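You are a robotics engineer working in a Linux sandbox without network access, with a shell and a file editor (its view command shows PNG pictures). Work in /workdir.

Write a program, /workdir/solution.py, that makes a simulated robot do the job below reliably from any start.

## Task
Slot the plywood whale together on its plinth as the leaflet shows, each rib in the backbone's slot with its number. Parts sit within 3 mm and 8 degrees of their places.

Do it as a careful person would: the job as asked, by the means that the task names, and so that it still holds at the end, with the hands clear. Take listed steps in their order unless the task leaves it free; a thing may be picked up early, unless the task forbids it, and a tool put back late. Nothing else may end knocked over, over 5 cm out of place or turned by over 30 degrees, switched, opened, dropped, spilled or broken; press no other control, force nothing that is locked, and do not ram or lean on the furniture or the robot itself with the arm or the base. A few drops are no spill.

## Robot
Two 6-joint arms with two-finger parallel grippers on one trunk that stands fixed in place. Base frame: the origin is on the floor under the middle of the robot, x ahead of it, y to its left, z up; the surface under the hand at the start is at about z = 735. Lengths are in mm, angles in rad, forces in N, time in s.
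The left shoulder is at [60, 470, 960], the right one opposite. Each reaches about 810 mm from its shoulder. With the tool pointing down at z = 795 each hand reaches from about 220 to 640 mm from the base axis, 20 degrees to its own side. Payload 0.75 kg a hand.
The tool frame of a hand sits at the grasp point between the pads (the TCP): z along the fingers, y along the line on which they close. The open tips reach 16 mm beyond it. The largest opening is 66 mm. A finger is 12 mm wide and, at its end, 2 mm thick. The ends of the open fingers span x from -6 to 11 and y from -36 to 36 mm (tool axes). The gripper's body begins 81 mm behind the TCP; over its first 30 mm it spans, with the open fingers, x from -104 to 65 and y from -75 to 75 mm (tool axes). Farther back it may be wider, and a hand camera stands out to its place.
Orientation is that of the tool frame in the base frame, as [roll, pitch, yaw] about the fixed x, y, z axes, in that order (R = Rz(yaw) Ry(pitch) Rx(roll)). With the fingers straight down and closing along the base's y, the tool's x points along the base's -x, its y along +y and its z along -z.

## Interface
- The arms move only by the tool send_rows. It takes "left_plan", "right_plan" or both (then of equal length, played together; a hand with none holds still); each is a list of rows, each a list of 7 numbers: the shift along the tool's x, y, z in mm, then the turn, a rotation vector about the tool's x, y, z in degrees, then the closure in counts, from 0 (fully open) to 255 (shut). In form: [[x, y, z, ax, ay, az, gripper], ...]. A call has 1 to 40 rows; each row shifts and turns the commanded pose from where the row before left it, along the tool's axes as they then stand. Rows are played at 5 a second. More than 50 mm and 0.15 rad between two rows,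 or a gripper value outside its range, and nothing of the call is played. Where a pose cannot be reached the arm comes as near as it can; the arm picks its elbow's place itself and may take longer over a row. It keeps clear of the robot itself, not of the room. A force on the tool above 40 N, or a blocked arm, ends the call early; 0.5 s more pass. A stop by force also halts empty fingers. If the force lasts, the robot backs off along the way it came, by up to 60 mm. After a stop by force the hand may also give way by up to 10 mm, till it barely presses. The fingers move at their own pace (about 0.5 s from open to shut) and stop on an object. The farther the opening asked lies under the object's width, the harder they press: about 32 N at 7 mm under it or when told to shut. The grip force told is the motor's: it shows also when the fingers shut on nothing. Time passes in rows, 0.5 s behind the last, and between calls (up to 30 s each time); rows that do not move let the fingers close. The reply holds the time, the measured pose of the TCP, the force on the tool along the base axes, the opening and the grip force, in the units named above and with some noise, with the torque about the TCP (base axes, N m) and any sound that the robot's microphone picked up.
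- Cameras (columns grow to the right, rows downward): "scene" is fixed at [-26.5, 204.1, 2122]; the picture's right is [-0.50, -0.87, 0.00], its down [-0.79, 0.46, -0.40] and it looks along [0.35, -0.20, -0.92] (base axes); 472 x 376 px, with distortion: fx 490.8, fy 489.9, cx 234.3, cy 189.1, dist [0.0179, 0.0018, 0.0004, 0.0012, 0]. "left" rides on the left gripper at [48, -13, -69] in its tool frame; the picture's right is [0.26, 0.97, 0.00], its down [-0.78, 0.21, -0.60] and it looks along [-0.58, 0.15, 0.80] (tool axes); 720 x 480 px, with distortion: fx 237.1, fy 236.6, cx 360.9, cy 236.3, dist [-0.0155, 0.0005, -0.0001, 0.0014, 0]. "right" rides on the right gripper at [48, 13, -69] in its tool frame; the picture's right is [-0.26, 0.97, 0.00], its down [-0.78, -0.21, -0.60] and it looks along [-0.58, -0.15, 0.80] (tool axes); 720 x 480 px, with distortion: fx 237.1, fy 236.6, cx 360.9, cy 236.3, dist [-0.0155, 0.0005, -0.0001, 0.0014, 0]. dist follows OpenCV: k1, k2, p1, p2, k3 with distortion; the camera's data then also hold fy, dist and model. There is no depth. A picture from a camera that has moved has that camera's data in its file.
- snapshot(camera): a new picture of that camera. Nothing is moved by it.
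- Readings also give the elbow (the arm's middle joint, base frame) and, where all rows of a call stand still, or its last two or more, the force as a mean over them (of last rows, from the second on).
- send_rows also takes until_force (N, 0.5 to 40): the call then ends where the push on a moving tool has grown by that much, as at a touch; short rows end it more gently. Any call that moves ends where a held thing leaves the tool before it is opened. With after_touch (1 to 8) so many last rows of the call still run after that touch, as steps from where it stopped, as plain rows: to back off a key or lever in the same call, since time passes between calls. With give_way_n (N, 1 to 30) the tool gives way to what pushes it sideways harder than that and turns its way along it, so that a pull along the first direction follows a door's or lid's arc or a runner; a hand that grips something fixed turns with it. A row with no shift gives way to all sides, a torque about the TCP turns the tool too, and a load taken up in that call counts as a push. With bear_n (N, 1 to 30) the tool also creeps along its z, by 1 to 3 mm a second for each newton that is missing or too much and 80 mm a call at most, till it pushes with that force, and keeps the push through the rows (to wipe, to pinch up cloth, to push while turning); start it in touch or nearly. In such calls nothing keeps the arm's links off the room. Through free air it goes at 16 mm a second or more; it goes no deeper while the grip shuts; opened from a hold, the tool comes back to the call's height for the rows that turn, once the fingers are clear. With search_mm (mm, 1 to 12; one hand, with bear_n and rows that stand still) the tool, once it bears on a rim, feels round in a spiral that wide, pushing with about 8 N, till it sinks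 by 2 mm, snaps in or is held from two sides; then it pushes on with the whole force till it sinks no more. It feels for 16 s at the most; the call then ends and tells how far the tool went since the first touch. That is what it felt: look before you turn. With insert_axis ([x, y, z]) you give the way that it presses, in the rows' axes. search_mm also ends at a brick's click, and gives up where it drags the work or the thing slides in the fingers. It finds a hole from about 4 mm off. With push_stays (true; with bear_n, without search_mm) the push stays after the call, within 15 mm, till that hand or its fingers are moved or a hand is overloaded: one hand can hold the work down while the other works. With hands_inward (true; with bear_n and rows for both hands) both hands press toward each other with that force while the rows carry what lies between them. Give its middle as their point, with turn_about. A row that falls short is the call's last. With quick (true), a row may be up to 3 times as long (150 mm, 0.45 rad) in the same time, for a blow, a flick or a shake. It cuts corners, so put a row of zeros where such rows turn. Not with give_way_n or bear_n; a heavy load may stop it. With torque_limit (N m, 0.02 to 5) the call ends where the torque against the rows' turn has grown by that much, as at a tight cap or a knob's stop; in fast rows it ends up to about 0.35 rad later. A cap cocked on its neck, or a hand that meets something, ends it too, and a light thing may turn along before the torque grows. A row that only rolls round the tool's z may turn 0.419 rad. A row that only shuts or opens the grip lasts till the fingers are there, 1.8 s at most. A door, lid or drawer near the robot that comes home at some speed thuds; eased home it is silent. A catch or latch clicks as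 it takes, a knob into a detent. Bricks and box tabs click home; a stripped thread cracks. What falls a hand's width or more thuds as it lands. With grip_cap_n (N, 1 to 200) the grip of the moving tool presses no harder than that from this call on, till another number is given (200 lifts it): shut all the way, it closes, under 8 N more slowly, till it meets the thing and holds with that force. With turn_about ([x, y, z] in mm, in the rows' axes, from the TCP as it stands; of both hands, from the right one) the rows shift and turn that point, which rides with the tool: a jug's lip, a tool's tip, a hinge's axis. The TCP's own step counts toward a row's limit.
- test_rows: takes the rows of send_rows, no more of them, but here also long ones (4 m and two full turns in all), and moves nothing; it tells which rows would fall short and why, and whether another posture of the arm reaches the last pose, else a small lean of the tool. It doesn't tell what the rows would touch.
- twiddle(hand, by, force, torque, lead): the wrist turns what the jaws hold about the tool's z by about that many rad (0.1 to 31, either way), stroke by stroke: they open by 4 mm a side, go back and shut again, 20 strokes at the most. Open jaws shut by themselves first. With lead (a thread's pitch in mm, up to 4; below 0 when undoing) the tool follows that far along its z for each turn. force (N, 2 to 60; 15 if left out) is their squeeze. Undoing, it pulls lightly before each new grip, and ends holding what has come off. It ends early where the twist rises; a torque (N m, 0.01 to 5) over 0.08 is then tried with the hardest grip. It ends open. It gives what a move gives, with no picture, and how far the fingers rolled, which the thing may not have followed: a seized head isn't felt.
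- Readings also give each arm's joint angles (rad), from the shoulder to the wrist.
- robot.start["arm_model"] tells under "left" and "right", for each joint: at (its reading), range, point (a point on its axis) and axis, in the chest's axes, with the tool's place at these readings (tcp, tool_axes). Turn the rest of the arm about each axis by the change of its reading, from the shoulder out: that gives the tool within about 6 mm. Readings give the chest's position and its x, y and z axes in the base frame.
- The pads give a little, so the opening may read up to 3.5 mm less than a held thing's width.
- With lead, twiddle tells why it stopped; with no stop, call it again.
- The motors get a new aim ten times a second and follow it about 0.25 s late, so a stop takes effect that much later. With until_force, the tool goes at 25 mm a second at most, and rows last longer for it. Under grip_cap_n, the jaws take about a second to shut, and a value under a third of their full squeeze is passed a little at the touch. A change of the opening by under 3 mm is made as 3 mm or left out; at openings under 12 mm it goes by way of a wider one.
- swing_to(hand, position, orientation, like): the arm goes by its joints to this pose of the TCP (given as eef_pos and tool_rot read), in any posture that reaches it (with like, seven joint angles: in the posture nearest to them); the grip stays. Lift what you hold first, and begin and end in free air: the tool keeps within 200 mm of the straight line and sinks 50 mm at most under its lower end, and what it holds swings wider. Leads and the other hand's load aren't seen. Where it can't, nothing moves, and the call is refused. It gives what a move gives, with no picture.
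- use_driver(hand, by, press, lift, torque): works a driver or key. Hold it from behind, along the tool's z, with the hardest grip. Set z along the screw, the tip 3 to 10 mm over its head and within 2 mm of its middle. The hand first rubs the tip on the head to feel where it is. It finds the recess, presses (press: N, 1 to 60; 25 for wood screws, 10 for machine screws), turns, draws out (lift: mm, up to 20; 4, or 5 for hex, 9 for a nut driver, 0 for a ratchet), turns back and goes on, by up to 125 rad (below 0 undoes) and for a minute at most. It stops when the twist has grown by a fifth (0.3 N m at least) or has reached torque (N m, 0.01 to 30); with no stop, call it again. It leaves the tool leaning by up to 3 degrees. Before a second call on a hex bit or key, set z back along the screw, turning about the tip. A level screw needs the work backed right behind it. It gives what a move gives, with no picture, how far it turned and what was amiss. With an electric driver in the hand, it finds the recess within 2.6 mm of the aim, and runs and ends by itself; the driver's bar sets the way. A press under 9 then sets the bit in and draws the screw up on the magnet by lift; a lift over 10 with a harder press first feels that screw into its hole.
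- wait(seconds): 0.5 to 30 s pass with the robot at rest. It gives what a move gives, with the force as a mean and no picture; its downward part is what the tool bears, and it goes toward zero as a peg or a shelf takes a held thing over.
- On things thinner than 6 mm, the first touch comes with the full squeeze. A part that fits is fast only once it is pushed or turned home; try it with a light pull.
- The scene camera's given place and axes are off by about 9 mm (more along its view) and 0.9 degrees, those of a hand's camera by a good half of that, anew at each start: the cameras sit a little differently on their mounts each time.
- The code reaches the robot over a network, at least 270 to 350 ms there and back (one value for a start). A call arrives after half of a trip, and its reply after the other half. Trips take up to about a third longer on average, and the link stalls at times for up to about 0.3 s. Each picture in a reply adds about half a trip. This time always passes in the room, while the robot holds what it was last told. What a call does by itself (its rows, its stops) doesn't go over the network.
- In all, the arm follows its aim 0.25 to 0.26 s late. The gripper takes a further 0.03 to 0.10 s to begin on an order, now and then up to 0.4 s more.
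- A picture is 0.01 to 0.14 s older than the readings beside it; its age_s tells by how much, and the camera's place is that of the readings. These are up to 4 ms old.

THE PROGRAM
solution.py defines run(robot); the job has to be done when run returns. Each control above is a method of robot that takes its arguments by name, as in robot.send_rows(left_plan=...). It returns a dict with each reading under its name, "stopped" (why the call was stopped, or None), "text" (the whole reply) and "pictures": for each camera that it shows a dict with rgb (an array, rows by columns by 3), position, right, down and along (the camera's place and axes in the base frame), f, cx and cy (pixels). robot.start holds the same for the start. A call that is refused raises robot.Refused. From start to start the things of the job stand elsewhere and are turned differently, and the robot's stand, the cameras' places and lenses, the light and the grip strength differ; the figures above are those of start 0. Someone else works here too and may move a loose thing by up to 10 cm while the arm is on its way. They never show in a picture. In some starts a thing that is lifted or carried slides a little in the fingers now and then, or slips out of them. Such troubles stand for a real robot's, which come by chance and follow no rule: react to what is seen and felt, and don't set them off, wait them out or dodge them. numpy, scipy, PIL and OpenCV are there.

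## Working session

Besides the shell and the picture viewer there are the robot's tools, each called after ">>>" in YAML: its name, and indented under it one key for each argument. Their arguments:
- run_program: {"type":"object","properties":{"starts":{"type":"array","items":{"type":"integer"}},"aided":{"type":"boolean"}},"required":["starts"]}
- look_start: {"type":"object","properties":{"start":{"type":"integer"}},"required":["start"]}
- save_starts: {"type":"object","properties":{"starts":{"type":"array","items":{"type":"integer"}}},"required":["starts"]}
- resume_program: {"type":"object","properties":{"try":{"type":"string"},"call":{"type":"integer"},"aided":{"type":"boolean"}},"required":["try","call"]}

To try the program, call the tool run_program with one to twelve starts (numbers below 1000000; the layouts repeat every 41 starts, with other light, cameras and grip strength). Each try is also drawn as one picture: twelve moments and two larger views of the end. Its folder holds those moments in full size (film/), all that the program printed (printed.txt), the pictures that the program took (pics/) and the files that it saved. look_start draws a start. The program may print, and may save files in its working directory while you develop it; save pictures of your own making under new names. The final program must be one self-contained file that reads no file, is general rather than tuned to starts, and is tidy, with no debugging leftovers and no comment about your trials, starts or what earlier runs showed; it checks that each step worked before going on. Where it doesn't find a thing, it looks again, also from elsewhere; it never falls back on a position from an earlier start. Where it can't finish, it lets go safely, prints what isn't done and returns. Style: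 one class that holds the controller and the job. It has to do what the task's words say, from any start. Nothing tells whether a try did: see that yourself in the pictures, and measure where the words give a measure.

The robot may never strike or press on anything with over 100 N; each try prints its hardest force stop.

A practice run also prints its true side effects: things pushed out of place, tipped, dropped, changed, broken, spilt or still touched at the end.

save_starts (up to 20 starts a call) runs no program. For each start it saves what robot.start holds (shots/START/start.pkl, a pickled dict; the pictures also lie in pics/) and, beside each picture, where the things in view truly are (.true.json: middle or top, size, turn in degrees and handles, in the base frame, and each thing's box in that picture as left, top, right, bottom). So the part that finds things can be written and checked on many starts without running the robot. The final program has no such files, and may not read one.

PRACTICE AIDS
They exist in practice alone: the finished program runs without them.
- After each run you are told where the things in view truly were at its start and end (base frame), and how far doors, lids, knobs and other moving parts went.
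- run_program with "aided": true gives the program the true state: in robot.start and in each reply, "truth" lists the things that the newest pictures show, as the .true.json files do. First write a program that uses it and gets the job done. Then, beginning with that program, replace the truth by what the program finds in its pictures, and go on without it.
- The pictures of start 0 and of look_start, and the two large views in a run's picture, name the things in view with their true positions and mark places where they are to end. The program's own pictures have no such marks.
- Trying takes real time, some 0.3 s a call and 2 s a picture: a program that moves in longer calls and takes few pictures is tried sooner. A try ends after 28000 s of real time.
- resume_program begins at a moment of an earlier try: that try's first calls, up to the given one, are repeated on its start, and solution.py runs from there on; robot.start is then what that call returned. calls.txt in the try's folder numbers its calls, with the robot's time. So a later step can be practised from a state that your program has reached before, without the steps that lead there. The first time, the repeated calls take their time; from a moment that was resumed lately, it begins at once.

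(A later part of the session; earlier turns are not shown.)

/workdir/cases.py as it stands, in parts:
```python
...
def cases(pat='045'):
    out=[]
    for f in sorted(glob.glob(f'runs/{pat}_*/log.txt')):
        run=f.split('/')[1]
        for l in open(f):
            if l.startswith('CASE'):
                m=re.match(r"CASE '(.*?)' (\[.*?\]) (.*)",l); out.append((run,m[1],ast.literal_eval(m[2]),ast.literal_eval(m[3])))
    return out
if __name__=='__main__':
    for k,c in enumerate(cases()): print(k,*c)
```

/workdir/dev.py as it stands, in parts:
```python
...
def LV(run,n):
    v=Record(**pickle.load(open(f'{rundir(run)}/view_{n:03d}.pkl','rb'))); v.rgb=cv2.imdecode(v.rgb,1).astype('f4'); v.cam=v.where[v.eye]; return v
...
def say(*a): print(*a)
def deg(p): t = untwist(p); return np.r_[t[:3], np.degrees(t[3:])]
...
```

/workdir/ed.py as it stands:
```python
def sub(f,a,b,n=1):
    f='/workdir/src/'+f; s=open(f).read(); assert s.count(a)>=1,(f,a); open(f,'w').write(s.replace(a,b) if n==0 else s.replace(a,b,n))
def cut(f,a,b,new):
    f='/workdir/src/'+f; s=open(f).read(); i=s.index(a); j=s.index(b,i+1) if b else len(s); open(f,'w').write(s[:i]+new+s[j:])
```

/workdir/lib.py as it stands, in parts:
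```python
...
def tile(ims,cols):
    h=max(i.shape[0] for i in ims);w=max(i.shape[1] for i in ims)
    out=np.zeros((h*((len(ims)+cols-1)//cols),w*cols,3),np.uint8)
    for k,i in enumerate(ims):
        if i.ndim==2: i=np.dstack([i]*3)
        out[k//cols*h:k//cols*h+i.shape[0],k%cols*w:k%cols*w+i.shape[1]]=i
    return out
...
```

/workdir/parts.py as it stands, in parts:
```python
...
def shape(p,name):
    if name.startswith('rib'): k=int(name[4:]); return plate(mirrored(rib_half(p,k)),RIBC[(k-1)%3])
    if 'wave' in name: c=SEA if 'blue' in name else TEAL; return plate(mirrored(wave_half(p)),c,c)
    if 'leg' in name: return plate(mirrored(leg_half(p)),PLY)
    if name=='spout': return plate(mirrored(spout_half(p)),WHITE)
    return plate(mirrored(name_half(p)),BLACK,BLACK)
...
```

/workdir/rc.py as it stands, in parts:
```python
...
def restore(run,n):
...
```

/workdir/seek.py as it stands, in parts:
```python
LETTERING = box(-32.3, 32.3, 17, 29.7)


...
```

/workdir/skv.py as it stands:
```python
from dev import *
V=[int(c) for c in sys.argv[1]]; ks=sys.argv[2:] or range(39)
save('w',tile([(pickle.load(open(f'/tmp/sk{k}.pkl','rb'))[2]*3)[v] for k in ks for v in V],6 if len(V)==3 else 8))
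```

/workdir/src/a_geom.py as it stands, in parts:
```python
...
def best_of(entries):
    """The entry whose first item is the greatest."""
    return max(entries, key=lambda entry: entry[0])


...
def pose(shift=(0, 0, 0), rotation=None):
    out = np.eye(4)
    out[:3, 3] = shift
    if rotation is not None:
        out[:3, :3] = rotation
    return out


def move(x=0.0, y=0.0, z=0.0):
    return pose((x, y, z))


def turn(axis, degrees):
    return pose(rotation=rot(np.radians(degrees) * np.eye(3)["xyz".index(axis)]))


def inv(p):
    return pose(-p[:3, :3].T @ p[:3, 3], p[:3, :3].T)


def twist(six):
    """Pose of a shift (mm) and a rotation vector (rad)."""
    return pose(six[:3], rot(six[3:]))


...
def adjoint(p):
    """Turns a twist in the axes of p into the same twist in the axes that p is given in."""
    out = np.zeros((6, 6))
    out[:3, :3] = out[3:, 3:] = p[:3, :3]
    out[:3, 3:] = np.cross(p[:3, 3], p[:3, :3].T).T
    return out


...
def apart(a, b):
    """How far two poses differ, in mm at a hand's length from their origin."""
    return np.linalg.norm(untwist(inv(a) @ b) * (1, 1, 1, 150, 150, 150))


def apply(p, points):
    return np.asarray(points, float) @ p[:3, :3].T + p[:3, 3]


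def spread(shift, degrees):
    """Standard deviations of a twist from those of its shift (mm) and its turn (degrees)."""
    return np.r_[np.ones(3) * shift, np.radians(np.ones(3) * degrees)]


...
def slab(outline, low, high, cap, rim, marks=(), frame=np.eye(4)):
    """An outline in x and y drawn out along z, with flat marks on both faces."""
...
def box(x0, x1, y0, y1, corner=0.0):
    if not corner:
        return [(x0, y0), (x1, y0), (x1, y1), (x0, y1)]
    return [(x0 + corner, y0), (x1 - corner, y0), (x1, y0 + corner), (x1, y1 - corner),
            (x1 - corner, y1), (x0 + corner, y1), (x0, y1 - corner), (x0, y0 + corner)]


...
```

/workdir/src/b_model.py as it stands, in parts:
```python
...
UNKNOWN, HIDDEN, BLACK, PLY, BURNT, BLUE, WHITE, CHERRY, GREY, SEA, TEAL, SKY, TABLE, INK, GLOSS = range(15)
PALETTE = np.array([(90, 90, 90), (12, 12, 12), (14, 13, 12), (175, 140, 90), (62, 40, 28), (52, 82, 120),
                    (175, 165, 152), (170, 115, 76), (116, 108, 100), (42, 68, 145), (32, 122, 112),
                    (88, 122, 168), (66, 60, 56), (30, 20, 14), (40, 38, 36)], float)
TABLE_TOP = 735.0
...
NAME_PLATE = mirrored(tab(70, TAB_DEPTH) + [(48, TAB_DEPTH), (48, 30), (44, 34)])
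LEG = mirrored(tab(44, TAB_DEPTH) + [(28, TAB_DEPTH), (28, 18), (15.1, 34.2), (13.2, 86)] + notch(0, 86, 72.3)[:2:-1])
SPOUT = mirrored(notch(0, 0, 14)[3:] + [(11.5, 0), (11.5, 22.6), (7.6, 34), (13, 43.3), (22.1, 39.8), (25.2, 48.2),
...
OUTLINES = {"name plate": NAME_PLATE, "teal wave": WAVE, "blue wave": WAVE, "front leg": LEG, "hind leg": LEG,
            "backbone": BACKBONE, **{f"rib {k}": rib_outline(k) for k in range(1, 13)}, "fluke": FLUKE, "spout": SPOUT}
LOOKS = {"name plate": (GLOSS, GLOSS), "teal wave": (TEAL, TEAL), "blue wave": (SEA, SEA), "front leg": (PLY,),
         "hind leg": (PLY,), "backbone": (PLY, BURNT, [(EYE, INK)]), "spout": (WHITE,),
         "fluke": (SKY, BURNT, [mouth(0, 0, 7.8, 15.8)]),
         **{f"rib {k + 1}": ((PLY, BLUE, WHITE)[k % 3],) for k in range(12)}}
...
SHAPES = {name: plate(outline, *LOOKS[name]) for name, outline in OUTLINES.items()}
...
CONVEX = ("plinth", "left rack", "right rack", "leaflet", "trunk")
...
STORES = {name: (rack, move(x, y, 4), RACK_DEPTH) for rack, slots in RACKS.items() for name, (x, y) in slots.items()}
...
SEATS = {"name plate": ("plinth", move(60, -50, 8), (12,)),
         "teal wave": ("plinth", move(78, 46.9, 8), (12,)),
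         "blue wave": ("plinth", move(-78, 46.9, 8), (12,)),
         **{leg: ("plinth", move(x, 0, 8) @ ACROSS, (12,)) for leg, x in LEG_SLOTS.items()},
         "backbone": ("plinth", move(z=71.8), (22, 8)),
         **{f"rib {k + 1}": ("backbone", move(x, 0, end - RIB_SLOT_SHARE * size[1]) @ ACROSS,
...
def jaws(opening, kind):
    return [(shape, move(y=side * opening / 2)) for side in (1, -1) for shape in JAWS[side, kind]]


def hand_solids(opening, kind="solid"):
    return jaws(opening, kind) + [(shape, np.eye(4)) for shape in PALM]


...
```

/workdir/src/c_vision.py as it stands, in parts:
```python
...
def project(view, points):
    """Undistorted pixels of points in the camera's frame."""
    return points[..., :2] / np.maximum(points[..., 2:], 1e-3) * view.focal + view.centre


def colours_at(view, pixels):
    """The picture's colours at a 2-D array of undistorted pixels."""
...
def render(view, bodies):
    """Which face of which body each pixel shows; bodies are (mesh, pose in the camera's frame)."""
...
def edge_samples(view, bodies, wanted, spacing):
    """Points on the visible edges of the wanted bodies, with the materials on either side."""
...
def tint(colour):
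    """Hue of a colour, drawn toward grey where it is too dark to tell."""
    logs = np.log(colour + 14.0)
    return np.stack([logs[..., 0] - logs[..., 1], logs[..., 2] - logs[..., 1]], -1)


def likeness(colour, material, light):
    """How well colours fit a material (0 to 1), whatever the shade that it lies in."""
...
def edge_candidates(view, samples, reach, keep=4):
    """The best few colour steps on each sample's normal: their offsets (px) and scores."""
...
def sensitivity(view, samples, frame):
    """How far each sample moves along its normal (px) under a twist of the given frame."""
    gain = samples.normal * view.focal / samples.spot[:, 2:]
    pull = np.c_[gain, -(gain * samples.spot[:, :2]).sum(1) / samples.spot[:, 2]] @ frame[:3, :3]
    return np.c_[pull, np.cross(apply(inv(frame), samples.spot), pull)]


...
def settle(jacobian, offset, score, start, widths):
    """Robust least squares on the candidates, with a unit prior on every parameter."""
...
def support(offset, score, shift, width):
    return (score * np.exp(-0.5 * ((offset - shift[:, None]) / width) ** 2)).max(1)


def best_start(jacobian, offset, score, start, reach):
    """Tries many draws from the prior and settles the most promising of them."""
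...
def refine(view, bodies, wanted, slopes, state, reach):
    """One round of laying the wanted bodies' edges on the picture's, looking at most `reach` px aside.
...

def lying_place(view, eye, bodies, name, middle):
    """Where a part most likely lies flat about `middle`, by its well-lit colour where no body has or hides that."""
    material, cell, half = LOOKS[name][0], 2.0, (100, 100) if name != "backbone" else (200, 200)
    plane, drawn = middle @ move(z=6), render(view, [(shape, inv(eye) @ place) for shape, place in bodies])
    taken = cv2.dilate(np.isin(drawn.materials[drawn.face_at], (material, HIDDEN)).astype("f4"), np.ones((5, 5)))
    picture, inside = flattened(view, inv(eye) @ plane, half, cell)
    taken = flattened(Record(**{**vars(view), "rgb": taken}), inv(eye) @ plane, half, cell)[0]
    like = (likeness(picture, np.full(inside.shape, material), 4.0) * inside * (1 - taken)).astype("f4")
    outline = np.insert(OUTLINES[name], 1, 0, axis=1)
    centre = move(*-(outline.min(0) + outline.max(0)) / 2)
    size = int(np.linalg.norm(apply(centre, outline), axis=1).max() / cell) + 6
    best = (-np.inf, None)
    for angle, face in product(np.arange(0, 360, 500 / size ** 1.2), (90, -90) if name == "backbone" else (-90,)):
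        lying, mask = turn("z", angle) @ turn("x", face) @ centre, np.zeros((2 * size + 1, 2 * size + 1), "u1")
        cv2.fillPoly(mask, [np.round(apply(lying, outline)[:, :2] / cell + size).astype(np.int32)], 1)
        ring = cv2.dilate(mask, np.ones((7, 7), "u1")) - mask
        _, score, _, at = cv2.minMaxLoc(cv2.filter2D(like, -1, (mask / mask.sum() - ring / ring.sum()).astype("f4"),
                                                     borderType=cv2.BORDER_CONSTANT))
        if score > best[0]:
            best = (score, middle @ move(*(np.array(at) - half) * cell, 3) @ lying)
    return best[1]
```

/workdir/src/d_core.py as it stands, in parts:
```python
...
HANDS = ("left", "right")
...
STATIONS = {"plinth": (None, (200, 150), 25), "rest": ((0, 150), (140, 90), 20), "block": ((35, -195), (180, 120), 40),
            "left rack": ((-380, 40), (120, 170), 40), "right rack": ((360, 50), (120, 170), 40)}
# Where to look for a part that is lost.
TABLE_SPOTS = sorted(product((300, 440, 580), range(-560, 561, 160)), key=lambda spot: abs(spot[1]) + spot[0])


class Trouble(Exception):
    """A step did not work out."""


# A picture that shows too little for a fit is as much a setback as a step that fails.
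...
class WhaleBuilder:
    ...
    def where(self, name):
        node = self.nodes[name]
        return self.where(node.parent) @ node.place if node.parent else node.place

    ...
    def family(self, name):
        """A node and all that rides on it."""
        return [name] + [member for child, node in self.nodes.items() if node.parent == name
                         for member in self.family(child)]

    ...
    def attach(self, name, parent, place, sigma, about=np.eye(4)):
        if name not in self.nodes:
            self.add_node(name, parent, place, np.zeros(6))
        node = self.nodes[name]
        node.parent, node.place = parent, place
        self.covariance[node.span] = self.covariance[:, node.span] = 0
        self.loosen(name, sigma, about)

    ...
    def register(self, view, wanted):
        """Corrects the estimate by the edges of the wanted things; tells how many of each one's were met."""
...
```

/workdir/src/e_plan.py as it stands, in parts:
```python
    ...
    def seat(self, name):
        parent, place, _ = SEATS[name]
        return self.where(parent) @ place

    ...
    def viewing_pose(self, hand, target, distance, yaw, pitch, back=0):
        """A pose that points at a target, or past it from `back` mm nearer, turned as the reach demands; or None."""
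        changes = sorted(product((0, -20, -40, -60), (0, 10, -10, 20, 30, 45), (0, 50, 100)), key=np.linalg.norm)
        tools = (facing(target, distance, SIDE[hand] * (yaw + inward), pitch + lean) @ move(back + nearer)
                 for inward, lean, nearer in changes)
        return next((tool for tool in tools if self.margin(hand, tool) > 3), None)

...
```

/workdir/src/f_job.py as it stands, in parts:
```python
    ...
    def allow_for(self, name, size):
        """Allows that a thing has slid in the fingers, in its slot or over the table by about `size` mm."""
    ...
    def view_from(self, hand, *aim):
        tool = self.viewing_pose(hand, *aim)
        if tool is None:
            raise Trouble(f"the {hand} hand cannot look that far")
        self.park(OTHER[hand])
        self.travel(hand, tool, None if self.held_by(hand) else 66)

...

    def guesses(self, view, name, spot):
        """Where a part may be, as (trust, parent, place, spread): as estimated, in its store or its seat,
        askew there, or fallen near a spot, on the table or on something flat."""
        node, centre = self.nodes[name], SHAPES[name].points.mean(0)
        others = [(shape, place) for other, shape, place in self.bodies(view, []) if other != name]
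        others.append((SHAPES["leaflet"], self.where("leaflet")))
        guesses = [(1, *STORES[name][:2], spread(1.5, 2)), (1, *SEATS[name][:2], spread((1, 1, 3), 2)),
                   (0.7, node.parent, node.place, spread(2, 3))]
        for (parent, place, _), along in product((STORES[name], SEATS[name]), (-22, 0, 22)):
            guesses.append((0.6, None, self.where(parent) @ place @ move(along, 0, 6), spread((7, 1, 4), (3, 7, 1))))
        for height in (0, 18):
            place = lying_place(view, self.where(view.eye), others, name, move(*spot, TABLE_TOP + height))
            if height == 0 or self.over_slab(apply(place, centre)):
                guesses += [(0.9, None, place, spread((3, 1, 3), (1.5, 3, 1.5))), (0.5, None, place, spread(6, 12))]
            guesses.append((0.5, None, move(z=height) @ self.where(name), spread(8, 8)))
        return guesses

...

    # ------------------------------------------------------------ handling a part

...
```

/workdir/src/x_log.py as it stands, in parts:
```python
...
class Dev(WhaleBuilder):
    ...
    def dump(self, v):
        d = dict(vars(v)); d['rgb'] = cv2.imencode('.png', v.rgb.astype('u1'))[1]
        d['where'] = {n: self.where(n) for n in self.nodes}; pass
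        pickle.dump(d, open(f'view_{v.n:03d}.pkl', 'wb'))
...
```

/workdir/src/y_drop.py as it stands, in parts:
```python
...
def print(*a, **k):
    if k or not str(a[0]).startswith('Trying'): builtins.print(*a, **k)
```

View /workdir/v/w.png

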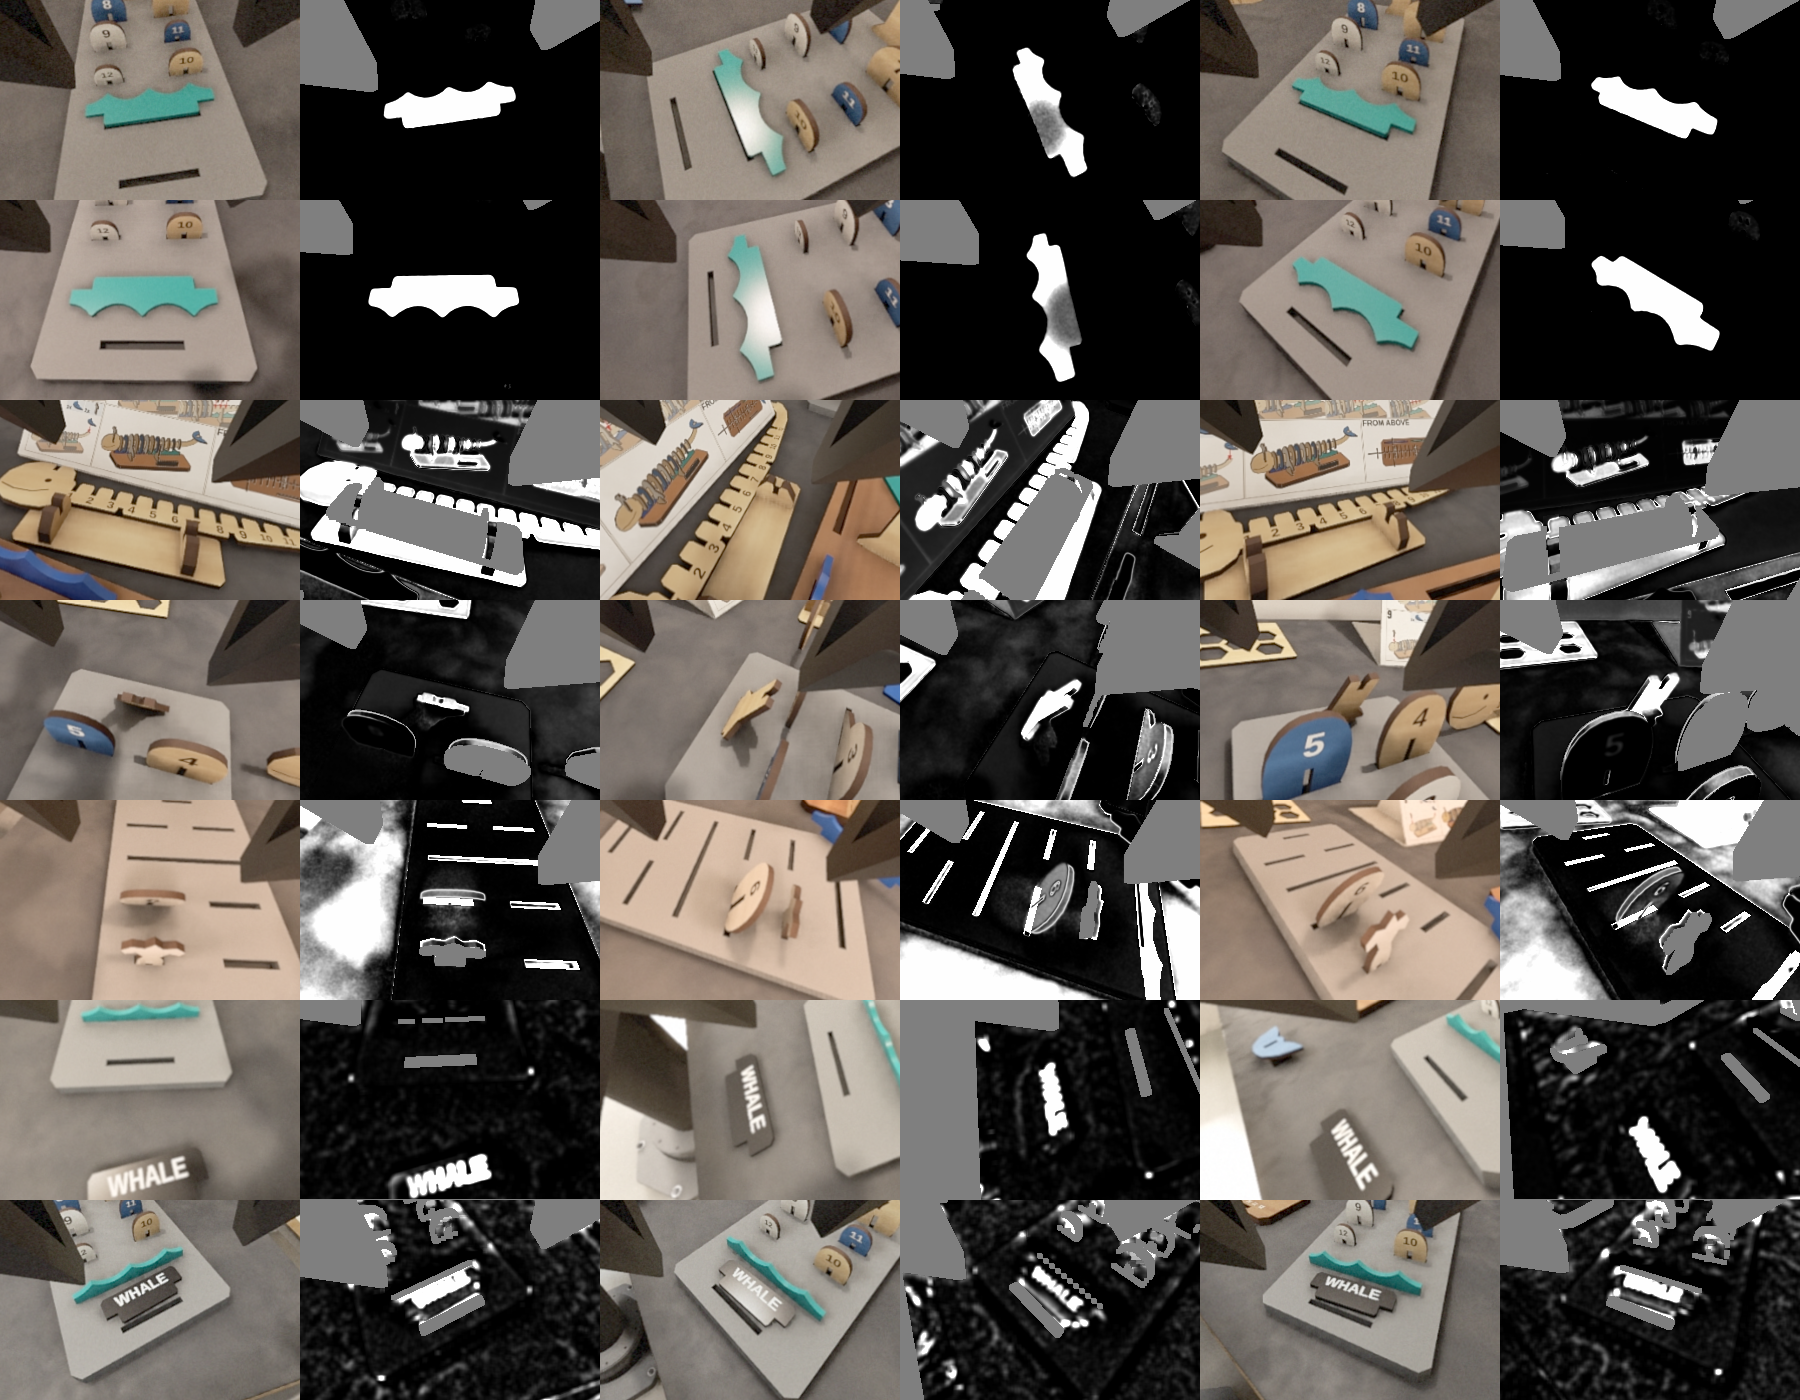

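```bash
cd /workdir; cp -r src old/src_045; python - <<'E'
from ed import *
cut('c_vision.py','def lying_place',None,'''# ---------------------------------------------------------------- seeking a part that has fallen


def votes_for(material, picture, shown):
    """How far each pixel speaks for (1) or against (-1) a material, where the known things show another.

    For the black name plate its white letters speak.
    """
    cast = np.median(picture[np.isin(shown, (UNKNOWN, GREY))], 0) / PALETTE[GREY]
    picture = cv2.GaussianBlur(picture * (cast.mean() / cast).astype("f4"), (0, 0), 0.7)
    if material == GLOSS:
        ground, alike = cv2.morphologyEx(picture, cv2.MORPH_OPEN, np.ones((9, 9))), (BURNT, INK)
        strokes = np.clip((picture - ground).min(2) / (25 + 0.4 * ground.mean(2)), 0, 1)
        like = np.clip(cv2.blur(strokes, (5, 5)) * 2.5, 0, 1) * np.exp(-(tint(ground) ** 2).sum(2) / 0.2)
    elif material in (PLY, WHITE):
        usual = [np.median(picture[shown == k], 0) if k in (GREY, CHERRY) and k in shown else colour
                 for k, colour in enumerate(PALETTE)]
        ground, alike = np.array(usual)[np.where(shown == UNKNOWN, TABLE, shown)], (material, INK)
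        brighter = np.maximum(np.log((picture.sum(2) + 20) / (ground.sum(2) + 20)), 0)
        novelty = 1 - np.exp(-((tint(picture) - tint(ground)) ** 2).sum(2) / 0.02 - brighter ** 2 / 0.1)
        like = novelty * likeness(picture, np.full(shown.shape, material), 1.0)
    else:
        hue, alike = tint(PALETTE[material]), (TEAL,) if material == TEAL else (SEA, BLUE, SKY)
        along, across = np.moveaxis(tint(picture) @ np.c_[hue, hue[::-1] * (1, -1)] / np.linalg.norm(hue), 2, 0)
        like = np.clip(along / 0.2, 0, 1) * np.exp(-(across / (0.1 + 0.4 * abs(along))) ** 2)
    blind = cv2.dilate(np.isin(shown, (HIDDEN, *alike)).astype("u1"), np.ones((5, 5)))
    return np.pad((np.minimum(3 * like - 1, 1) * (1 - blind))[1:-1, 1:-1], 1)


def sighting(view, eye, bodies, name):
    """A view, with the known bodies in it, as evidence of where a part is."""
    bodies = [(shape, inv(eye) @ place) for shape, place in bodies]
    drawn, picture = render(view, bodies), colours_at(view, np.dstack(np.meshgrid(*map(range, view.size))))
    return Record(**{**vars(view), "pose": eye, "bodies": bodies}, nearness=drawn.nearness,
                  votes=votes_for(LOOKS[name][0], picture, drawn.materials[drawn.face_at]))


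@lru_cache
def telltale(name):
    """Points all over what shows best of a part, and points round that."""
    outline = np.array(LETTERING if name == "name plate" else OUTLINES[name], "f4")
    points = np.random.default_rng(0).uniform(outline.min(0) - 8, outline.max(0) + 8, (1500, 2))
    depth = np.array([cv2.pointPolygonTest(outline, point, True) for point in points])
    points = np.insert(points, 1, 0, axis=1)
    return points[depth > 0.5][:120], points[abs(depth + 4.5) < 2.5][:80]


def lift_over(slabs, name, places):
    """How far a part, at each of many places, is off the table and the slabs that lie on it."""
    corners = apply_each(places, SHAPES[name].points)
    gaps = [(abs(apply(inv(place), corners)) - shape.points.max(0)).max(2) for shape, place in slabs]
    return np.min([corners[..., 2] - TABLE_TOP, *gaps], (0, 2))


def coverage(sightings, slabs, name, places):
    """How well a part, at each of many places, covers what speaks for it and rests on something."""
    face, ring = telltale(name)
    points, total, weight = apply_each(places, np.vstack([face, ring])), 0, 0.2 * len(sightings)
    for view in sightings:
        local, rays = apply(inv(view.pose), points), points[:, 0] - view.pose[:3, 3]
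        columns, rows = np.moveaxis(np.clip(project(view, local) + 0.5, 0, view.size - 1).astype(int), -1, 0)
        votes = view.votes[rows, columns] * (view.nearness[rows, columns] * (local[..., 2] - 4) < 1)
        frontal = abs((rays * places[:, :3, 1]).sum(1)) / np.linalg.norm(rays, axis=1)
        total += frontal * (votes[:, :len(face)].mean(1) - np.maximum(votes[:, len(face):], 0).mean(1))
        weight += frontal
    lift = lift_over(slabs, name, places)
    return total / weight - np.minimum(np.maximum(-lift / 250, lift / 80), 1)


def scatter(view, name, spot, rng, count=3000):
    """Random places of a part, lying, standing or leaning near a spot, on pixels that speak for it."""
    pixels, eye = np.argwhere(view.votes > 0.3)[:, ::-1], view.pose[:3, 3]
    rays = np.c_[(pixels - view.centre) / view.focal, np.ones(len(pixels))] @ view.pose[:3, :3].T
    rays /= np.minimum(rays[:, 2:], -0.01)
    odds = np.exp(-(((eye + rays * (TABLE_TOP + 25 - eye[2]))[:, :2] - spot) ** 2).sum(1) / 130 ** 2)
    if odds.sum() < 1:
        return np.zeros((0, 4, 4))
    angles = np.c_[rng.normal(0, 1, (count, 2)) * rng.choice((0, 15, 90), (count, 1)), rng.uniform(0, 360, count)]
    angles[:, 1] += rng.choice((-90, 0, 90), count)
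    turns = Rotation.from_euler("yxz", angles, degrees=True)
    offsets = turns.apply(rng.choice(telltale(name)[0], count))
    heights = TABLE_TOP + rng.choice((0, 18), count) - (turns.as_matrix()[:, 2] @ SHAPES[name].points.T).min(1)
    rays = rng.choice(rays, count, p=odds / odds.sum())
    return poses(eye + rays * (heights + offsets[:, 2] - eye[2])[:, None] - offsets, turns)


def likely_places(sightings, slabs, name, spot):
    """The few places near a spot that cover the sightings best, found by climbing from many random ones."""
    def merit(places):
        return coverage(sightings, slabs, name, places) - (((places @ middle)[:, :2, 3] - spot) ** 2).sum(1) / 500 ** 2

    rng, middle, found = np.random.default_rng(0), move(*telltale(name)[0].mean(0)), []
    levers = np.array([20, *[np.linalg.norm(np.ptp(telltale(name)[0], axis=0)) / 2] * 2])
    places = np.concatenate([scatter(view, name, spot, rng) for view in sightings])
    merits = merit(places)
    for chains, size in zip(np.geomspace(250, 40, 24).astype(int), np.geomspace(8, 0.7, 24)):
        places, count = places[np.argsort(-merits)[:chains]], 2500 // chains
        steps = rng.normal(0, size, (len(places) * count, 6)) * (rng.random((len(places) * count, 6)) < 0.5)
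        steps[::count] = 0
        steps = middle @ poses(steps[:, :3], Rotation.from_rotvec(steps[:, 3:] / levers)) @ inv(middle)
        places = np.repeat(places, count, 0) @ steps
        merits = merit(places)
        best = merits.reshape(-1, count).argmax(1) + np.arange(0, len(places), count)
        places, merits = places[best], merits[best]
    for place in places[np.argsort(-merits)]:
        if all(apart(other, place @ turn("z", half)) > 30 for other in found for half in (0, 180)):
            found.append(place)
    return found[:6]


def laid_flat(slabs, name, place):
    """The place near this one where a part lies flat on what is beneath it."""
    middle, normal = move(*SHAPES[name].points.mean(0)), place[:3, 1] * np.sign(place[2, 1])
    turned = Rotation.align_vectors([(0, 0, 1)], [normal])[0].as_matrix() @ place[:3, :3]
    place = pose((*(place @ middle)[:2, 3], TABLE_TOP + 25), turned) @ inv(middle)
    for _ in range(6):
        place = move(z=-lift_over(slabs, name, place[None])[0]) @ place
    return place


def fit_part(sightings, name, place, sigma):
    """Lays a part's edges on those in the sightings; gives its place, and which edge samples each one met."""
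    root, hits = adjoint(move(*SHAPES[name].points.mean(0))) * sigma, []
    for reaches, view in product(((12, 6, 3), (3,)), sightings):
        state = np.zeros(6)
        for reach in reaches:
            samples = refine(view, [(SHAPES[name], inv(view.pose) @ place), *view.bodies], [0], [root], state, reach)
            place, state = place @ twist(root @ (samples.state - state)), samples.state
        root = root @ np.linalg.cholesky(np.linalg.inv(samples.info))
        hits.append(samples.hit[samples.telling])
    return place, hits[-len(sightings):]
''')
sub('a_geom.py','def spread(','''def poses(shifts, rotations):
    out = np.tile(np.eye(4), (len(shifts), 1, 1))
    out[:, :3, :3], out[:, :3, 3] = rotations.as_matrix(), shifts
    return out


def apply_each(places, points):
    return points @ places[:, :3, :3].transpose(0, 2, 1) + places[:, None, :3, 3]


def spread(''')
sub('b_model.py','LEG = mirrored','LETTERING = box(-32.3, 32.3, 17, 29.7)\nLEG = mirrored')
cut('f_job.py','    def guesses(','    # ------------------------------------------------------------ handling a part','''    def guesses(self, sightings, slabs, name, spot):
        """Where a part may be, as (trust, parent, place, spread): in its store or its seat, askew there,
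        as last estimated, or fallen anyhow near a spot."""
        guesses = [(0, None, move(z=height) @ self.where(name), spread(6, 8)) for height in (0, 18)]
        for parent, place, _ in (STORES[name], SEATS[name]):
            place, last = self.where(parent) @ place, self.where(name)
            guesses += [(10, parent, place @ turn("z", 180 * (place[:3, 0] @ last[:3, 0] < 0)), spread((1, 1, 2), 2))]
            guesses += [(0, None, place @ move(along, 0, 6) @ turn("y", lean), spread((7, 1, 4), (3, 7, 1)))
                        for along, lean in ((-22, 0), (22, 0), (0, -20), (0, 20))]
        for place in likely_places(sightings, slabs, name, spot):
            guesses.append((0, None, place, spread(3, (8, 3, 4))))
            if abs(place[2, 1]) > 0.7:
                guesses.append((10, None, laid_flat(slabs, name, place), spread((3, 0.5, 3), (0.7, 4, 0.7))))
        return guesses

    def recognise(self, sightings, name, spot):
        """Takes the guess that fits the sightings of a part best, if any shows well from two sides."""
        slabs, fits = [(SHAPES[slab], self.where(slab)) for slab in STATIONS if slab in CONVEX], [(45, None, None)]
        for trust, parent, place, sigma in self.guesses(sightings, slabs, name, spot):
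            place, hits = fit_part(sightings, name, place, sigma)
            covered = coverage(sightings, slabs, name, place[None])[0]
            if sum(seen.sum() > 12 for seen in hits) > 1:
                fits.append((trust + 100 * covered + (np.concatenate(hits) - 0.55).sum(), parent, place))
                say('  guess', round(fits[-1][0]), trust, parent, round(covered, 2), *[f'{h.sum()}/{len(h)}' for h in hits], deg(place))
        _, parent, place = best_of(fits)
        self.fits = fits  # dev
        if place is not None:
            place = inv(self.where(parent)) @ place if parent else place
            self.attach(name, parent, place, spread(0.7, 1), move(*SHAPES[name].points.mean(0)))
        return place is not None

    def look_round(self, name, spot):
        """Looks down on a spot of the table from three sides; tells whether a part shows there."""
        hand, sightings = HANDS[int(spot[1] < 0)], []
        things = [thing for station in STATIONS for thing in self.family(station) if thing not in self.missing]
        for yaw, pitch in ((0, 10), (-75, 10), (-35, 35)):
            aim = (*spot, TABLE_TOP + 60), 150, yaw, pitch, 30
            if self.viewing_pose(hand, *aim) is not None:
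                self.view_from(hand, *aim)
                view = self.picture(hand)
                self.register(view, things)
                self.dump(view)  # dev
                others = [(shape, place) for other, shape, place in self.bodies(view, []) if other != name]
                sightings.append(sighting(view, self.where(view.eye), others, name))
        return len(sightings) > 1 and self.recognise(sightings, name, spot)

    def find_part(self, name):
        """Looks for a part where it was last, at its store and its seat, and then all over the table."""
        middle, (store, place, _) = move(*SHAPES[name].points.mean(0)), STORES[name]
        spots = [(place @ middle)[:2, 3] for place in (self.where(name), self.where(store) @ place, self.seat(name))]
        spots += sorted(TABLE_SPOTS, key=lambda spot: np.linalg.norm(spot - spots[0]))
        self.allow_for(store, 8)
        for k, spot in enumerate(spots):
            if all(np.linalg.norm(spot - done) > 70 for done in spots[:k]) and self.look_round(name, spot):
                there = (self.where(name) @ middle)[:2, 3]
                if np.linalg.norm(there - spot) < 70 or self.look_round(name, there):
                    self.missing.discard(name)
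                    return
        raise Trouble(f"the {name} is not to be found")

''')
cut('d_core.py','TABLE_SPOTS =','\n\n\nclass Trouble','TABLE_SPOTS = np.array(list(product((300, 540), range(-560, 561, 225))))')
E
cat > sk.py <<'E'
import os,time,io,contextlib; from rc import *; from cases import cases
C=cases(os.environ.get('RUN','045')); NV=int(os.environ.get('NV',3))
def setup(k):
    run,name,ns,tr=C[k]; vs=[]
    b,v=restore(run,ns[-1]); b.missing={name}
    for m,nd in b.nodes.items():
        if m in SHAPES: nd.place=inv(v.where[nd.parent])@v.where[m] if nd.parent else v.where[m]
    for n in ns[:NV]:
        v=LV(run,n); eye=v.where[v.eye]
        bodies=[(SHAPES[m],p) for m,p in v.where.items() if m in SHAPES and m not in (name,'leaflet')]
        for h in HANDS: bodies+=[(s,v.where[h]@p) for s,p in (jaws(v.opening[h],"mask") if h in v.eye else hand_solids(v.opening[h],'mask'))]
        vs.append(sighting(v,eye,bodies,name))
    return b,vs,name,tr
def crop(v,name,p,label):
    im=(255*(colours_at(v,np.dstack(np.meshgrid(*map(range,v.size))))/255)**.6).astype('u1')
    q=inv(v.pose)@p; o=np.insert(np.array(OUTLINES[name],float),1,-3*np.sign(q[:3,3]@q[:3,1]),axis=1); px=project(v,apply(q,o)); c=px.mean(0)
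    cv2.polylines(im,[(px*16).astype('i4')],True,(255,0,0),1,cv2.LINE_AA,4)
    x,y=np.clip(c-(120,90),0,(480,300)).astype(int); im=np.ascontiguousarray(im[y:y+180,x:x+240][::-1,::-1]); cv2.putText(im,label,(4,14),0,.45,(0,255,0),1); return im
if __name__=='__main__':
  for k in map(int,sys.argv[2:]) if sys.argv[2:] else range(int(sys.argv[1]),len(C),2):
    t=time.time(); b,vs,name,tr=setup(k); mid=SHAPES[name].points.mean(0); spot=apply(vs[0].where[name],mid)[:2]
    with contextlib.redirect_stdout(sys.stdout if sys.argv[2:] else io.StringIO()): ok=b.recognise(vs,name,spot)
    p=b.where(name); F=sorted(b.fits[1:],key=lambda f:-f[0])
    other=next((f[0] for f in F if min(apart(f[2]@turn('z',h),F[0][2]) for h in (0,180))>25),-99)
    print(k,name,ok,b.nodes[name].parent,round(F[0][0]) if F else '',round(other),apply(p,mid).round(),np.degrees(np.arccos(p[2,2])).round(),[(x[1],x[3]) for x in tr][-1:],round(time.time()-t),'s')
    pickle.dump((p,b.nodes[name].parent,[crop(v,name,p,f'{k} {name} {ok}') for v in vs]),open(f'/tmp/sk{k}.pkl','wb'))
E
export OMP_NUM_THREADS=1; (python sk.py 0 >/tmp/a0 & python sk.py 1 >/tmp/a1; wait); sort -n /tmp/a0 /tmp/a1; python skv.py 2
```

```text
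0 teal wave True None 105 -47 [ 374. -237.  757.] 82.0 [([376.0, -236.0, 754.0], 90)] 9 s
1 hind leg True None 137 66 [ 620. -255.  748.] 101.0 [([627.0, -255.0, 747.0], 102)] 8 s
2 rib 3 True None 195 13 [546. 212. 780.] 14.0 [([551.0, 211.0, 783.0], 13)] 9 s
3 rib 9 True None 126 45 [ 444. -199.  763.] 68.0 [([448.0, -199.0, 763.0], 68)] 10 s
4 name plate True None 93 71 [ 305. -403.  738.] 90.0 [([299.0, -405.0, 738.0], 90)] 10 s
5 rib 4 True None 197 68 [543. 328. 754.] 90.0 [([541.0, 324.0, 754.0], 90)] 8 s
6 rib 8 True right rack 115 -99 [ 565. -338.  772.] 0.0 [] 8 s
7 rib 11 True None 126 -99 [ 437. -273.  738.] 90.0 [] 9 s
8 spout True None 166 79 [405. 446. 754.] 90.0 [] 11 s
9 name plate True None 79 67 [ 349. -436.  754.] 90.0 [([345.0, -439.0, 754.0], 90)] 10 s
10 front leg True None 183 -99 [551. 278. 792.] 0.0 [] 7 s
11 rib 1 True None 129 -99 [310. 354. 754.] 90.0 [([309.0, 350.0, 754.0], 90)] 10 s
12 rib 3 True left rack 147 -99 [456. 365. 777.] 0.0 [] 12 s
13 rib 12 True None 96 -99 [ 425. -366.  755.] 90.0 [([346.0, -439.0, 754.0], 90)] 11 s
14 name plate True None 79 12 [ 396. -144.  771.] 1.0 [] 9 s
15 teal wave True None 133 -53 [ 418. -129.  758.] 89.0 [([428.0, -128.0, 758.0], 90)] 9 s
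16 front leg True None 157 -99 [455. 224. 739.] 90.0 [([458.0, 224.0, 738.0], 90)] 9 s
17 hind leg True None 176 -99 [ 516. -210.  738.] 90.0 [([428.0, -128.0, 758.0], 90)] 9 s
18 backbone True None 346 -12 [603.  -7. 741.] 95.0 [([428.0, -128.0, 758.0], 90)] 15 s
19 name plate True None 60 40 [ 326. -165.  750.] 171.0 [([325.0, -168.0, 752.0], 180)] 10 s
20 teal wave True right rack 76 -7 [ 344. -332.  762.] 2.0 [([325.0, -168.0, 752.0], 180)] 10 s
21 blue wave True None 138 -30 [249. 431. 754.] 90.0 [([258.0, 428.0, 754.0], 90)] 10 s
22 backbone True None 327 -44 [472. 116. 738.] 90.0 [] 15 s
23 teal wave True None 111 65 [ 448. -357.  754.] 90.0 [([454.0, -360.0, 754.0], 90)] 9 s
24 hind leg True None 144 -99 [ 626. -167.  738.] 90.0 [([627.0, -167.0, 738.0], 90)] 8 s
25 teal wave True None 61 -63 [ 364. -397.  775.] 0.0 [] 9 s
26 rib 2 True left rack 120 -99 [508. 225. 775.] 0.0 [] 8 s
27 rib 8 True None 58 45 [ 459. -300.  775.] 97.0 [([464.0, -299.0, 775.0], 94)] 11 s
28 rib 10 True None 122 -99 [ 366. -457.  754.] 90.0 [([370.0, -457.0, 754.0], 90)] 9 s
29 hind leg True None 176 -170 [ 614. -292.  754.] 90.0 [([611.0, -290.0, 754.0], 90)] 8 s
30 name plate True None 72 -70 [ 421. -138.  771.] 0.0 [] 9 s
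31 teal wave True None 86 63 [ 390. -352.  754.] 90.0 [([391.0, -358.0, 754.0], 90)] 9 s
32 blue wave True None 62 -99 [408. 262. 775.] 0.0 [] 8 s
33 front leg True None 49 46 [763. 447. 738.] 90.0 [([596.0, 350.0, 788.0], 23)] 10 s
34 name plate True None 48 8 [ 281. -376.  745.] 98.0 [([282.0, -376.0, 738.0], 90)] 10 s
35 blue wave True None 50 -25 [409. 220. 775.] 0.0 [] 9 s
36 rib 6 False None -98 -113 [514. 358. 773.] 1.0 [([498.0, 356.0, 784.0], 20)] 11 s
37 rib 7 True None 141 51 [ 552. -479.  771.] 54.0 [([553.0, -478.0, 771.0], 54)] 10 s
38 rib 12 True None 114 95 [ 450. -230.  739.] 90.0 [] 11 s
```

```bash
cd /workdir; export OMP_NUM_THREADS=1; (python sk.py 0 33 36 >/tmp/a0 & python sk.py 1 34 35 >/tmp/a1; wait); cut -c1-130 /tmp/a0 /tmp/a1; grep "FOUND rib 6" runs/045_start60/log.txt
```

```text
  guess 10 0 None 0.31 20/46 28/75 25/49 [ 768.52  462.66  731.28   -6.62 -115.41  134.93]
  guess 46 10 None 0.45 24/47 27/70 31/49 [ 767.9   460.76  737.67   -2.41 -125.25  126.31]
  guess 36 0 None 0.4 21/42 33/75 34/50 [ 761.54  457.36  741.24   -7.18  129.91 -123.72]
  guess 27 10 None 0.39 23/48 20/64 25/51 [ 762.47  459.81  738.09   -3.53  125.84 -125.84]
  guess 36 0 None 0.41 30/49 40/92 33/55 [ 775.13  406.96  734.27   13.77 -114.76 -121.78]
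  guess 49 10 None 0.44 28/44 36/90 38/61 [ 771.46  406.52  738.01   12.15 -120.97 -121.32]
  guess 4 0 None 0.28 24/46 29/79 22/56 [ 772.9   459.09  730.18  -17.99 -100.25  136.4 ]
  guess 4 10 None 0.25 18/36 15/70 21/47 [ 770.97  457.52  737.51  -16.28 -118.17  119.25]
  guess 36 0 None 0.38 29/47 37/80 34/58 [764.37 404.73 746.51 -15.05 131.05 121.52]
  guess 30 10 None 0.36 20/42 41/92 30/60 [ 766.59  405.2   738.3     7.48 -123.65 -123.49]
  guess 17 0 None 0.32 16/40 13/50 23/32 [ 753.18  458.66  751.11    2.15  125.82 -109.69]
  guess 14 10 None 0.29 18/47 20/64 26/51 [ 759.28  460.54  738.01   -6.99  124.45 -124.27]
33 front leg True None 49 46 [763. 447. 738.] 90.0 [([596.0, 350.0, 788.0], 23)] 10 s
  guess -113 0 None -0.3 30/92 10/76 20/91 [509.98 355.77 752.32  -1.09   2.03 -78.21]
  guess -98 0 None -0.32 29/76 16/63 7/76 [509.65 353.92 751.56 -16.18 -14.22 -76.78]
  guess -113 0 None -0.33 26/80 6/64 18/91 [508.62 357.86 750.23   9.25  19.73 -74.63]
36 rib 6 False None -98 -113 [514. 358. 773.] 1.0 [([498.0, 356.0, 784.0], 20)] 10 s
  guess 48 0 None 0.57 25/42 43/65 14/60 [ 265.29 -374.82  747.44   83.24   66.69   68.18]
  guess 8 10 None 0.34 20/45 16/47 17/70 [ 266.18 -373.76  737.99   72.23   64.48   64.05]
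34 name plate True None 48 8 [ 281. -376.  745.] 98.0 [([282.0, -376.0, 738.0], 90)] 9 s
  guess -12 0 None 0.05 61/64 27/63 2/67 [413.02 219.91 741.25  -1.6    0.17 -25.65]
  guess 50 0 None 0.08 75/79 60/83 39/78 [409.31 219.78 750.97   0.27  -0.23 -25.65]
  guess -111 0 None -0.53 6/43 18/62 13/68 [416.19 283.94 742.92 -18.16 -24.13 -75.23]
  guess -25 0 None 0.42 21/72 26/78 5/65 [412.47 222.77 747.    -9.02 -19.84 155.13]
35 blue wave True None 50 -25 [409. 220. 775.] 0.0 [] 8 s
FOUND rib 6 None [510.79 357.39 751.68  17.84 -13.07 -75.5 ] tilt 21.0
```

```bash
cd /workdir; python - <<'E'
from ed import *
cut('c_vision.py','def laid_flat',None,'''def fit_part(sightings, name, place, sigma):
    """Lays a part's edges on those in all sightings at once; gives its place, and which samples each one met."""
    root, state = adjoint(move(*SHAPES[name].points.mean(0))) * sigma, np.zeros(6)
    for reach in (24, 10, 4, 3):
        found = []
        for view in sightings:
            samples = edge_samples(view, [(SHAPES[name], inv(view.pose) @ place), *view.bodies], [0], 4)
            if len(samples.spot):
                found.append((sensitivity(view, samples, inv(view.pose) @ place) @ root,
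                              *edge_candidates(view, samples, reach)))
        if not found:
            return place, []
        steps = [np.concatenate(column) for column in zip(*found)]
        change = (best_start(*steps, state, reach) if reach > 8 else settle(*steps, state, (2, 1.4, 1, 1))[0]) - state
        place, state = place @ twist(root @ change), state + change
    return place, [support(offset, score, jacobian @ change, 1.0) > 0.12 for jacobian, offset, score in found]
''')
sub('c_vision.py','''    lift = lift_over(slabs, name, places)
    return total / weight - np.minimum(np.maximum(-lift / 250, lift / 80), 1)
''','''    corners, tilt = apply_each(places, SHAPES[name].points), np.hypot(places[:, 0, 1], places[:, 1, 1])
    gaps = [(abs(apply(inv(place), corners)) - shape.points.max(0)).max(2) for shape, place in slabs]
    lift = np.min([corners[..., 2] - TABLE_TOP, *gaps], (0, 2))
    return total / weight - np.maximum(lift / 80, np.minimum(-lift / 80, 0.05)) + np.maximum(0.08 - tilt / 3, 0)
''')
cut('c_vision.py','def lift_over','def coverage','')
sub('c_vision.py','covers what speaks for it and rests on something.','covers what speaks for it and rests, best flat, on table or slab.')
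cut('f_job.py','        for place in likely_places','        return guesses','''        for place in likely_places(sightings, slabs, name, spot):
            flat = abs(place[2, 1]) > 0.995
            guesses.append((0, None, place, spread((3, 1, 3), (2, 4, 2)) if flat else spread(3, (8, 3, 4))))
''')
sub('f_job.py','(np.concatenate(hits) - 0.55).sum()','(np.concatenate(hits) - usual).sum()')
sub('f_job.py',"[(45, None, None)]\n","[(30, None, None)]\n        usual = 0.4 if name == \"name plate\" else 0.62\n")
E
export OMP_NUM_THREADS=1; (python sk.py 0 >/tmp/a0 & python sk.py 1 >/tmp/a1; wait); sort -n /tmp/a0 /tmp/a1 | cut -c1-110; python skv.py 2
```

```text
0 teal wave True None 102 24 [ 374. -237.  756.] 84.0 [([376.0, -236.0, 754.0], 90)] 9 s
1 hind leg True None 127 -104 [ 620. -255.  748.] 101.0 [([627.0, -255.0, 747.0], 102)] 7 s
2 rib 3 True None 173 -56 [546. 212. 780.] 14.0 [([551.0, 211.0, 783.0], 13)] 10 s
3 rib 9 True None 107 53 [ 444. -199.  763.] 68.0 [([448.0, -199.0, 763.0], 68)] 10 s
4 name plate True None 118 50 [ 305. -403.  739.] 91.0 [([299.0, -405.0, 738.0], 90)] 8 s
5 rib 4 True None 176 -99 [543. 328. 754.] 90.0 [([541.0, 324.0, 754.0], 90)] 7 s
6 rib 8 True right rack 103 -99 [ 565. -338.  772.] 0.0 [] 7 s
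7 rib 11 True None 117 -99 [ 437. -273.  739.] 91.0 [] 9 s
8 spout True None 149 -41 [405. 446. 755.] 91.0 [] 9 s
9 name plate True None 78 44 [ 347. -437.  753.] 71.0 [([345.0, -439.0, 754.0], 90)] 10 s
10 front leg True None 166 -145 [551. 278. 792.] 0.0 [] 8 s
11 rib 1 True None 113 -99 [310. 354. 754.] 90.0 [([309.0, 350.0, 754.0], 90)] 10 s
12 rib 3 True left rack 126 -99 [456. 365. 777.] 0.0 [] 10 s
13 rib 12 False None  -99 [ 424. -369.  756.] 0.0 [([346.0, -439.0, 754.0], 90)] 10 s
14 name plate True None 102 11 [ 396. -144.  771.] 1.0 [] 9 s
15 teal wave True None 101 -64 [ 418. -129.  759.] 89.0 [([428.0, -128.0, 758.0], 90)] 9 s
16 front leg True None 143 -99 [455. 224. 739.] 90.0 [([458.0, 224.0, 738.0], 90)] 8 s
17 hind leg True None 160 -99 [ 516. -210.  739.] 91.0 [([428.0, -128.0, 758.0], 90)] 8 s
18 backbone True None 283 -65 [602.  -7. 742.] 95.0 [([428.0, -128.0, 758.0], 90)] 15 s
19 name plate True None 53 20 [ 326. -165.  755.] 178.0 [([325.0, -168.0, 752.0], 180)] 10 s
20 teal wave True right rack 64 10 [ 344. -332.  762.] 1.0 [([325.0, -168.0, 752.0], 180)] 11 s
21 blue wave True None 110 -46 [249. 431. 755.] 89.0 [([258.0, 428.0, 754.0], 90)] 9 s
22 backbone True None 284 15 [472. 116. 738.] 90.0 [] 14 s
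23 teal wave True None 83 -54 [ 448. -357.  754.] 91.0 [([454.0, -360.0, 754.0], 90)] 9 s
24 hind leg True None 135 -196 [ 626. -167.  738.] 89.0 [([627.0, -167.0, 738.0], 90)] 8 s
25 teal wave True None 45 -83 [ 364. -397.  774.] 0.0 [] 9 s
26 rib 2 True left rack 109 -99 [508. 225. 775.] 0.0 [] 9 s
27 rib 8 True None 45 36 [ 459. -300.  776.] 92.0 [([464.0, -299.0, 775.0], 94)] 11 s
28 rib 10 True None 107 -99 [ 366. -457.  754.] 90.0 [([370.0, -457.0, 754.0], 90)] 7 s
29 hind leg True None 155 -99 [ 614. -293.  754.] 90.0 [([611.0, -290.0, 754.0], 90)] 7 s
30 name plate True None 98 32 [ 421. -138.  771.] 0.0 [] 9 s
31 teal wave True None 68 -60 [ 389. -353.  755.] 90.0 [([391.0, -358.0, 754.0], 90)] 7 s
32 blue wave True None 39 -1 [408. 262. 775.] 2.0 [] 10 s
33 front leg True None 34 30 [766. 420. 738.] 90.0 [([596.0, 350.0, 788.0], 23)] 8 s
34 name plate True None 77 52 [ 279. -381.  742.] 94.0 [([282.0, -376.0, 738.0], 90)] 8 s
35 blue wave True None 40 -81 [409. 220. 774.] 1.0 [] 9 s
36 rib 6 True None 50 -82 [499. 354. 784.] 20.0 [([498.0, 356.0, 784.0], 20)] 9 s
37 rib 7 True None 113 55 [ 552. -479.  771.] 54.0 [([553.0, -478.0, 771.0], 54)] 9 s
38 rib 12 True None 103 56 [ 450. -230.  739.] 91.0 [] 8 s
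```

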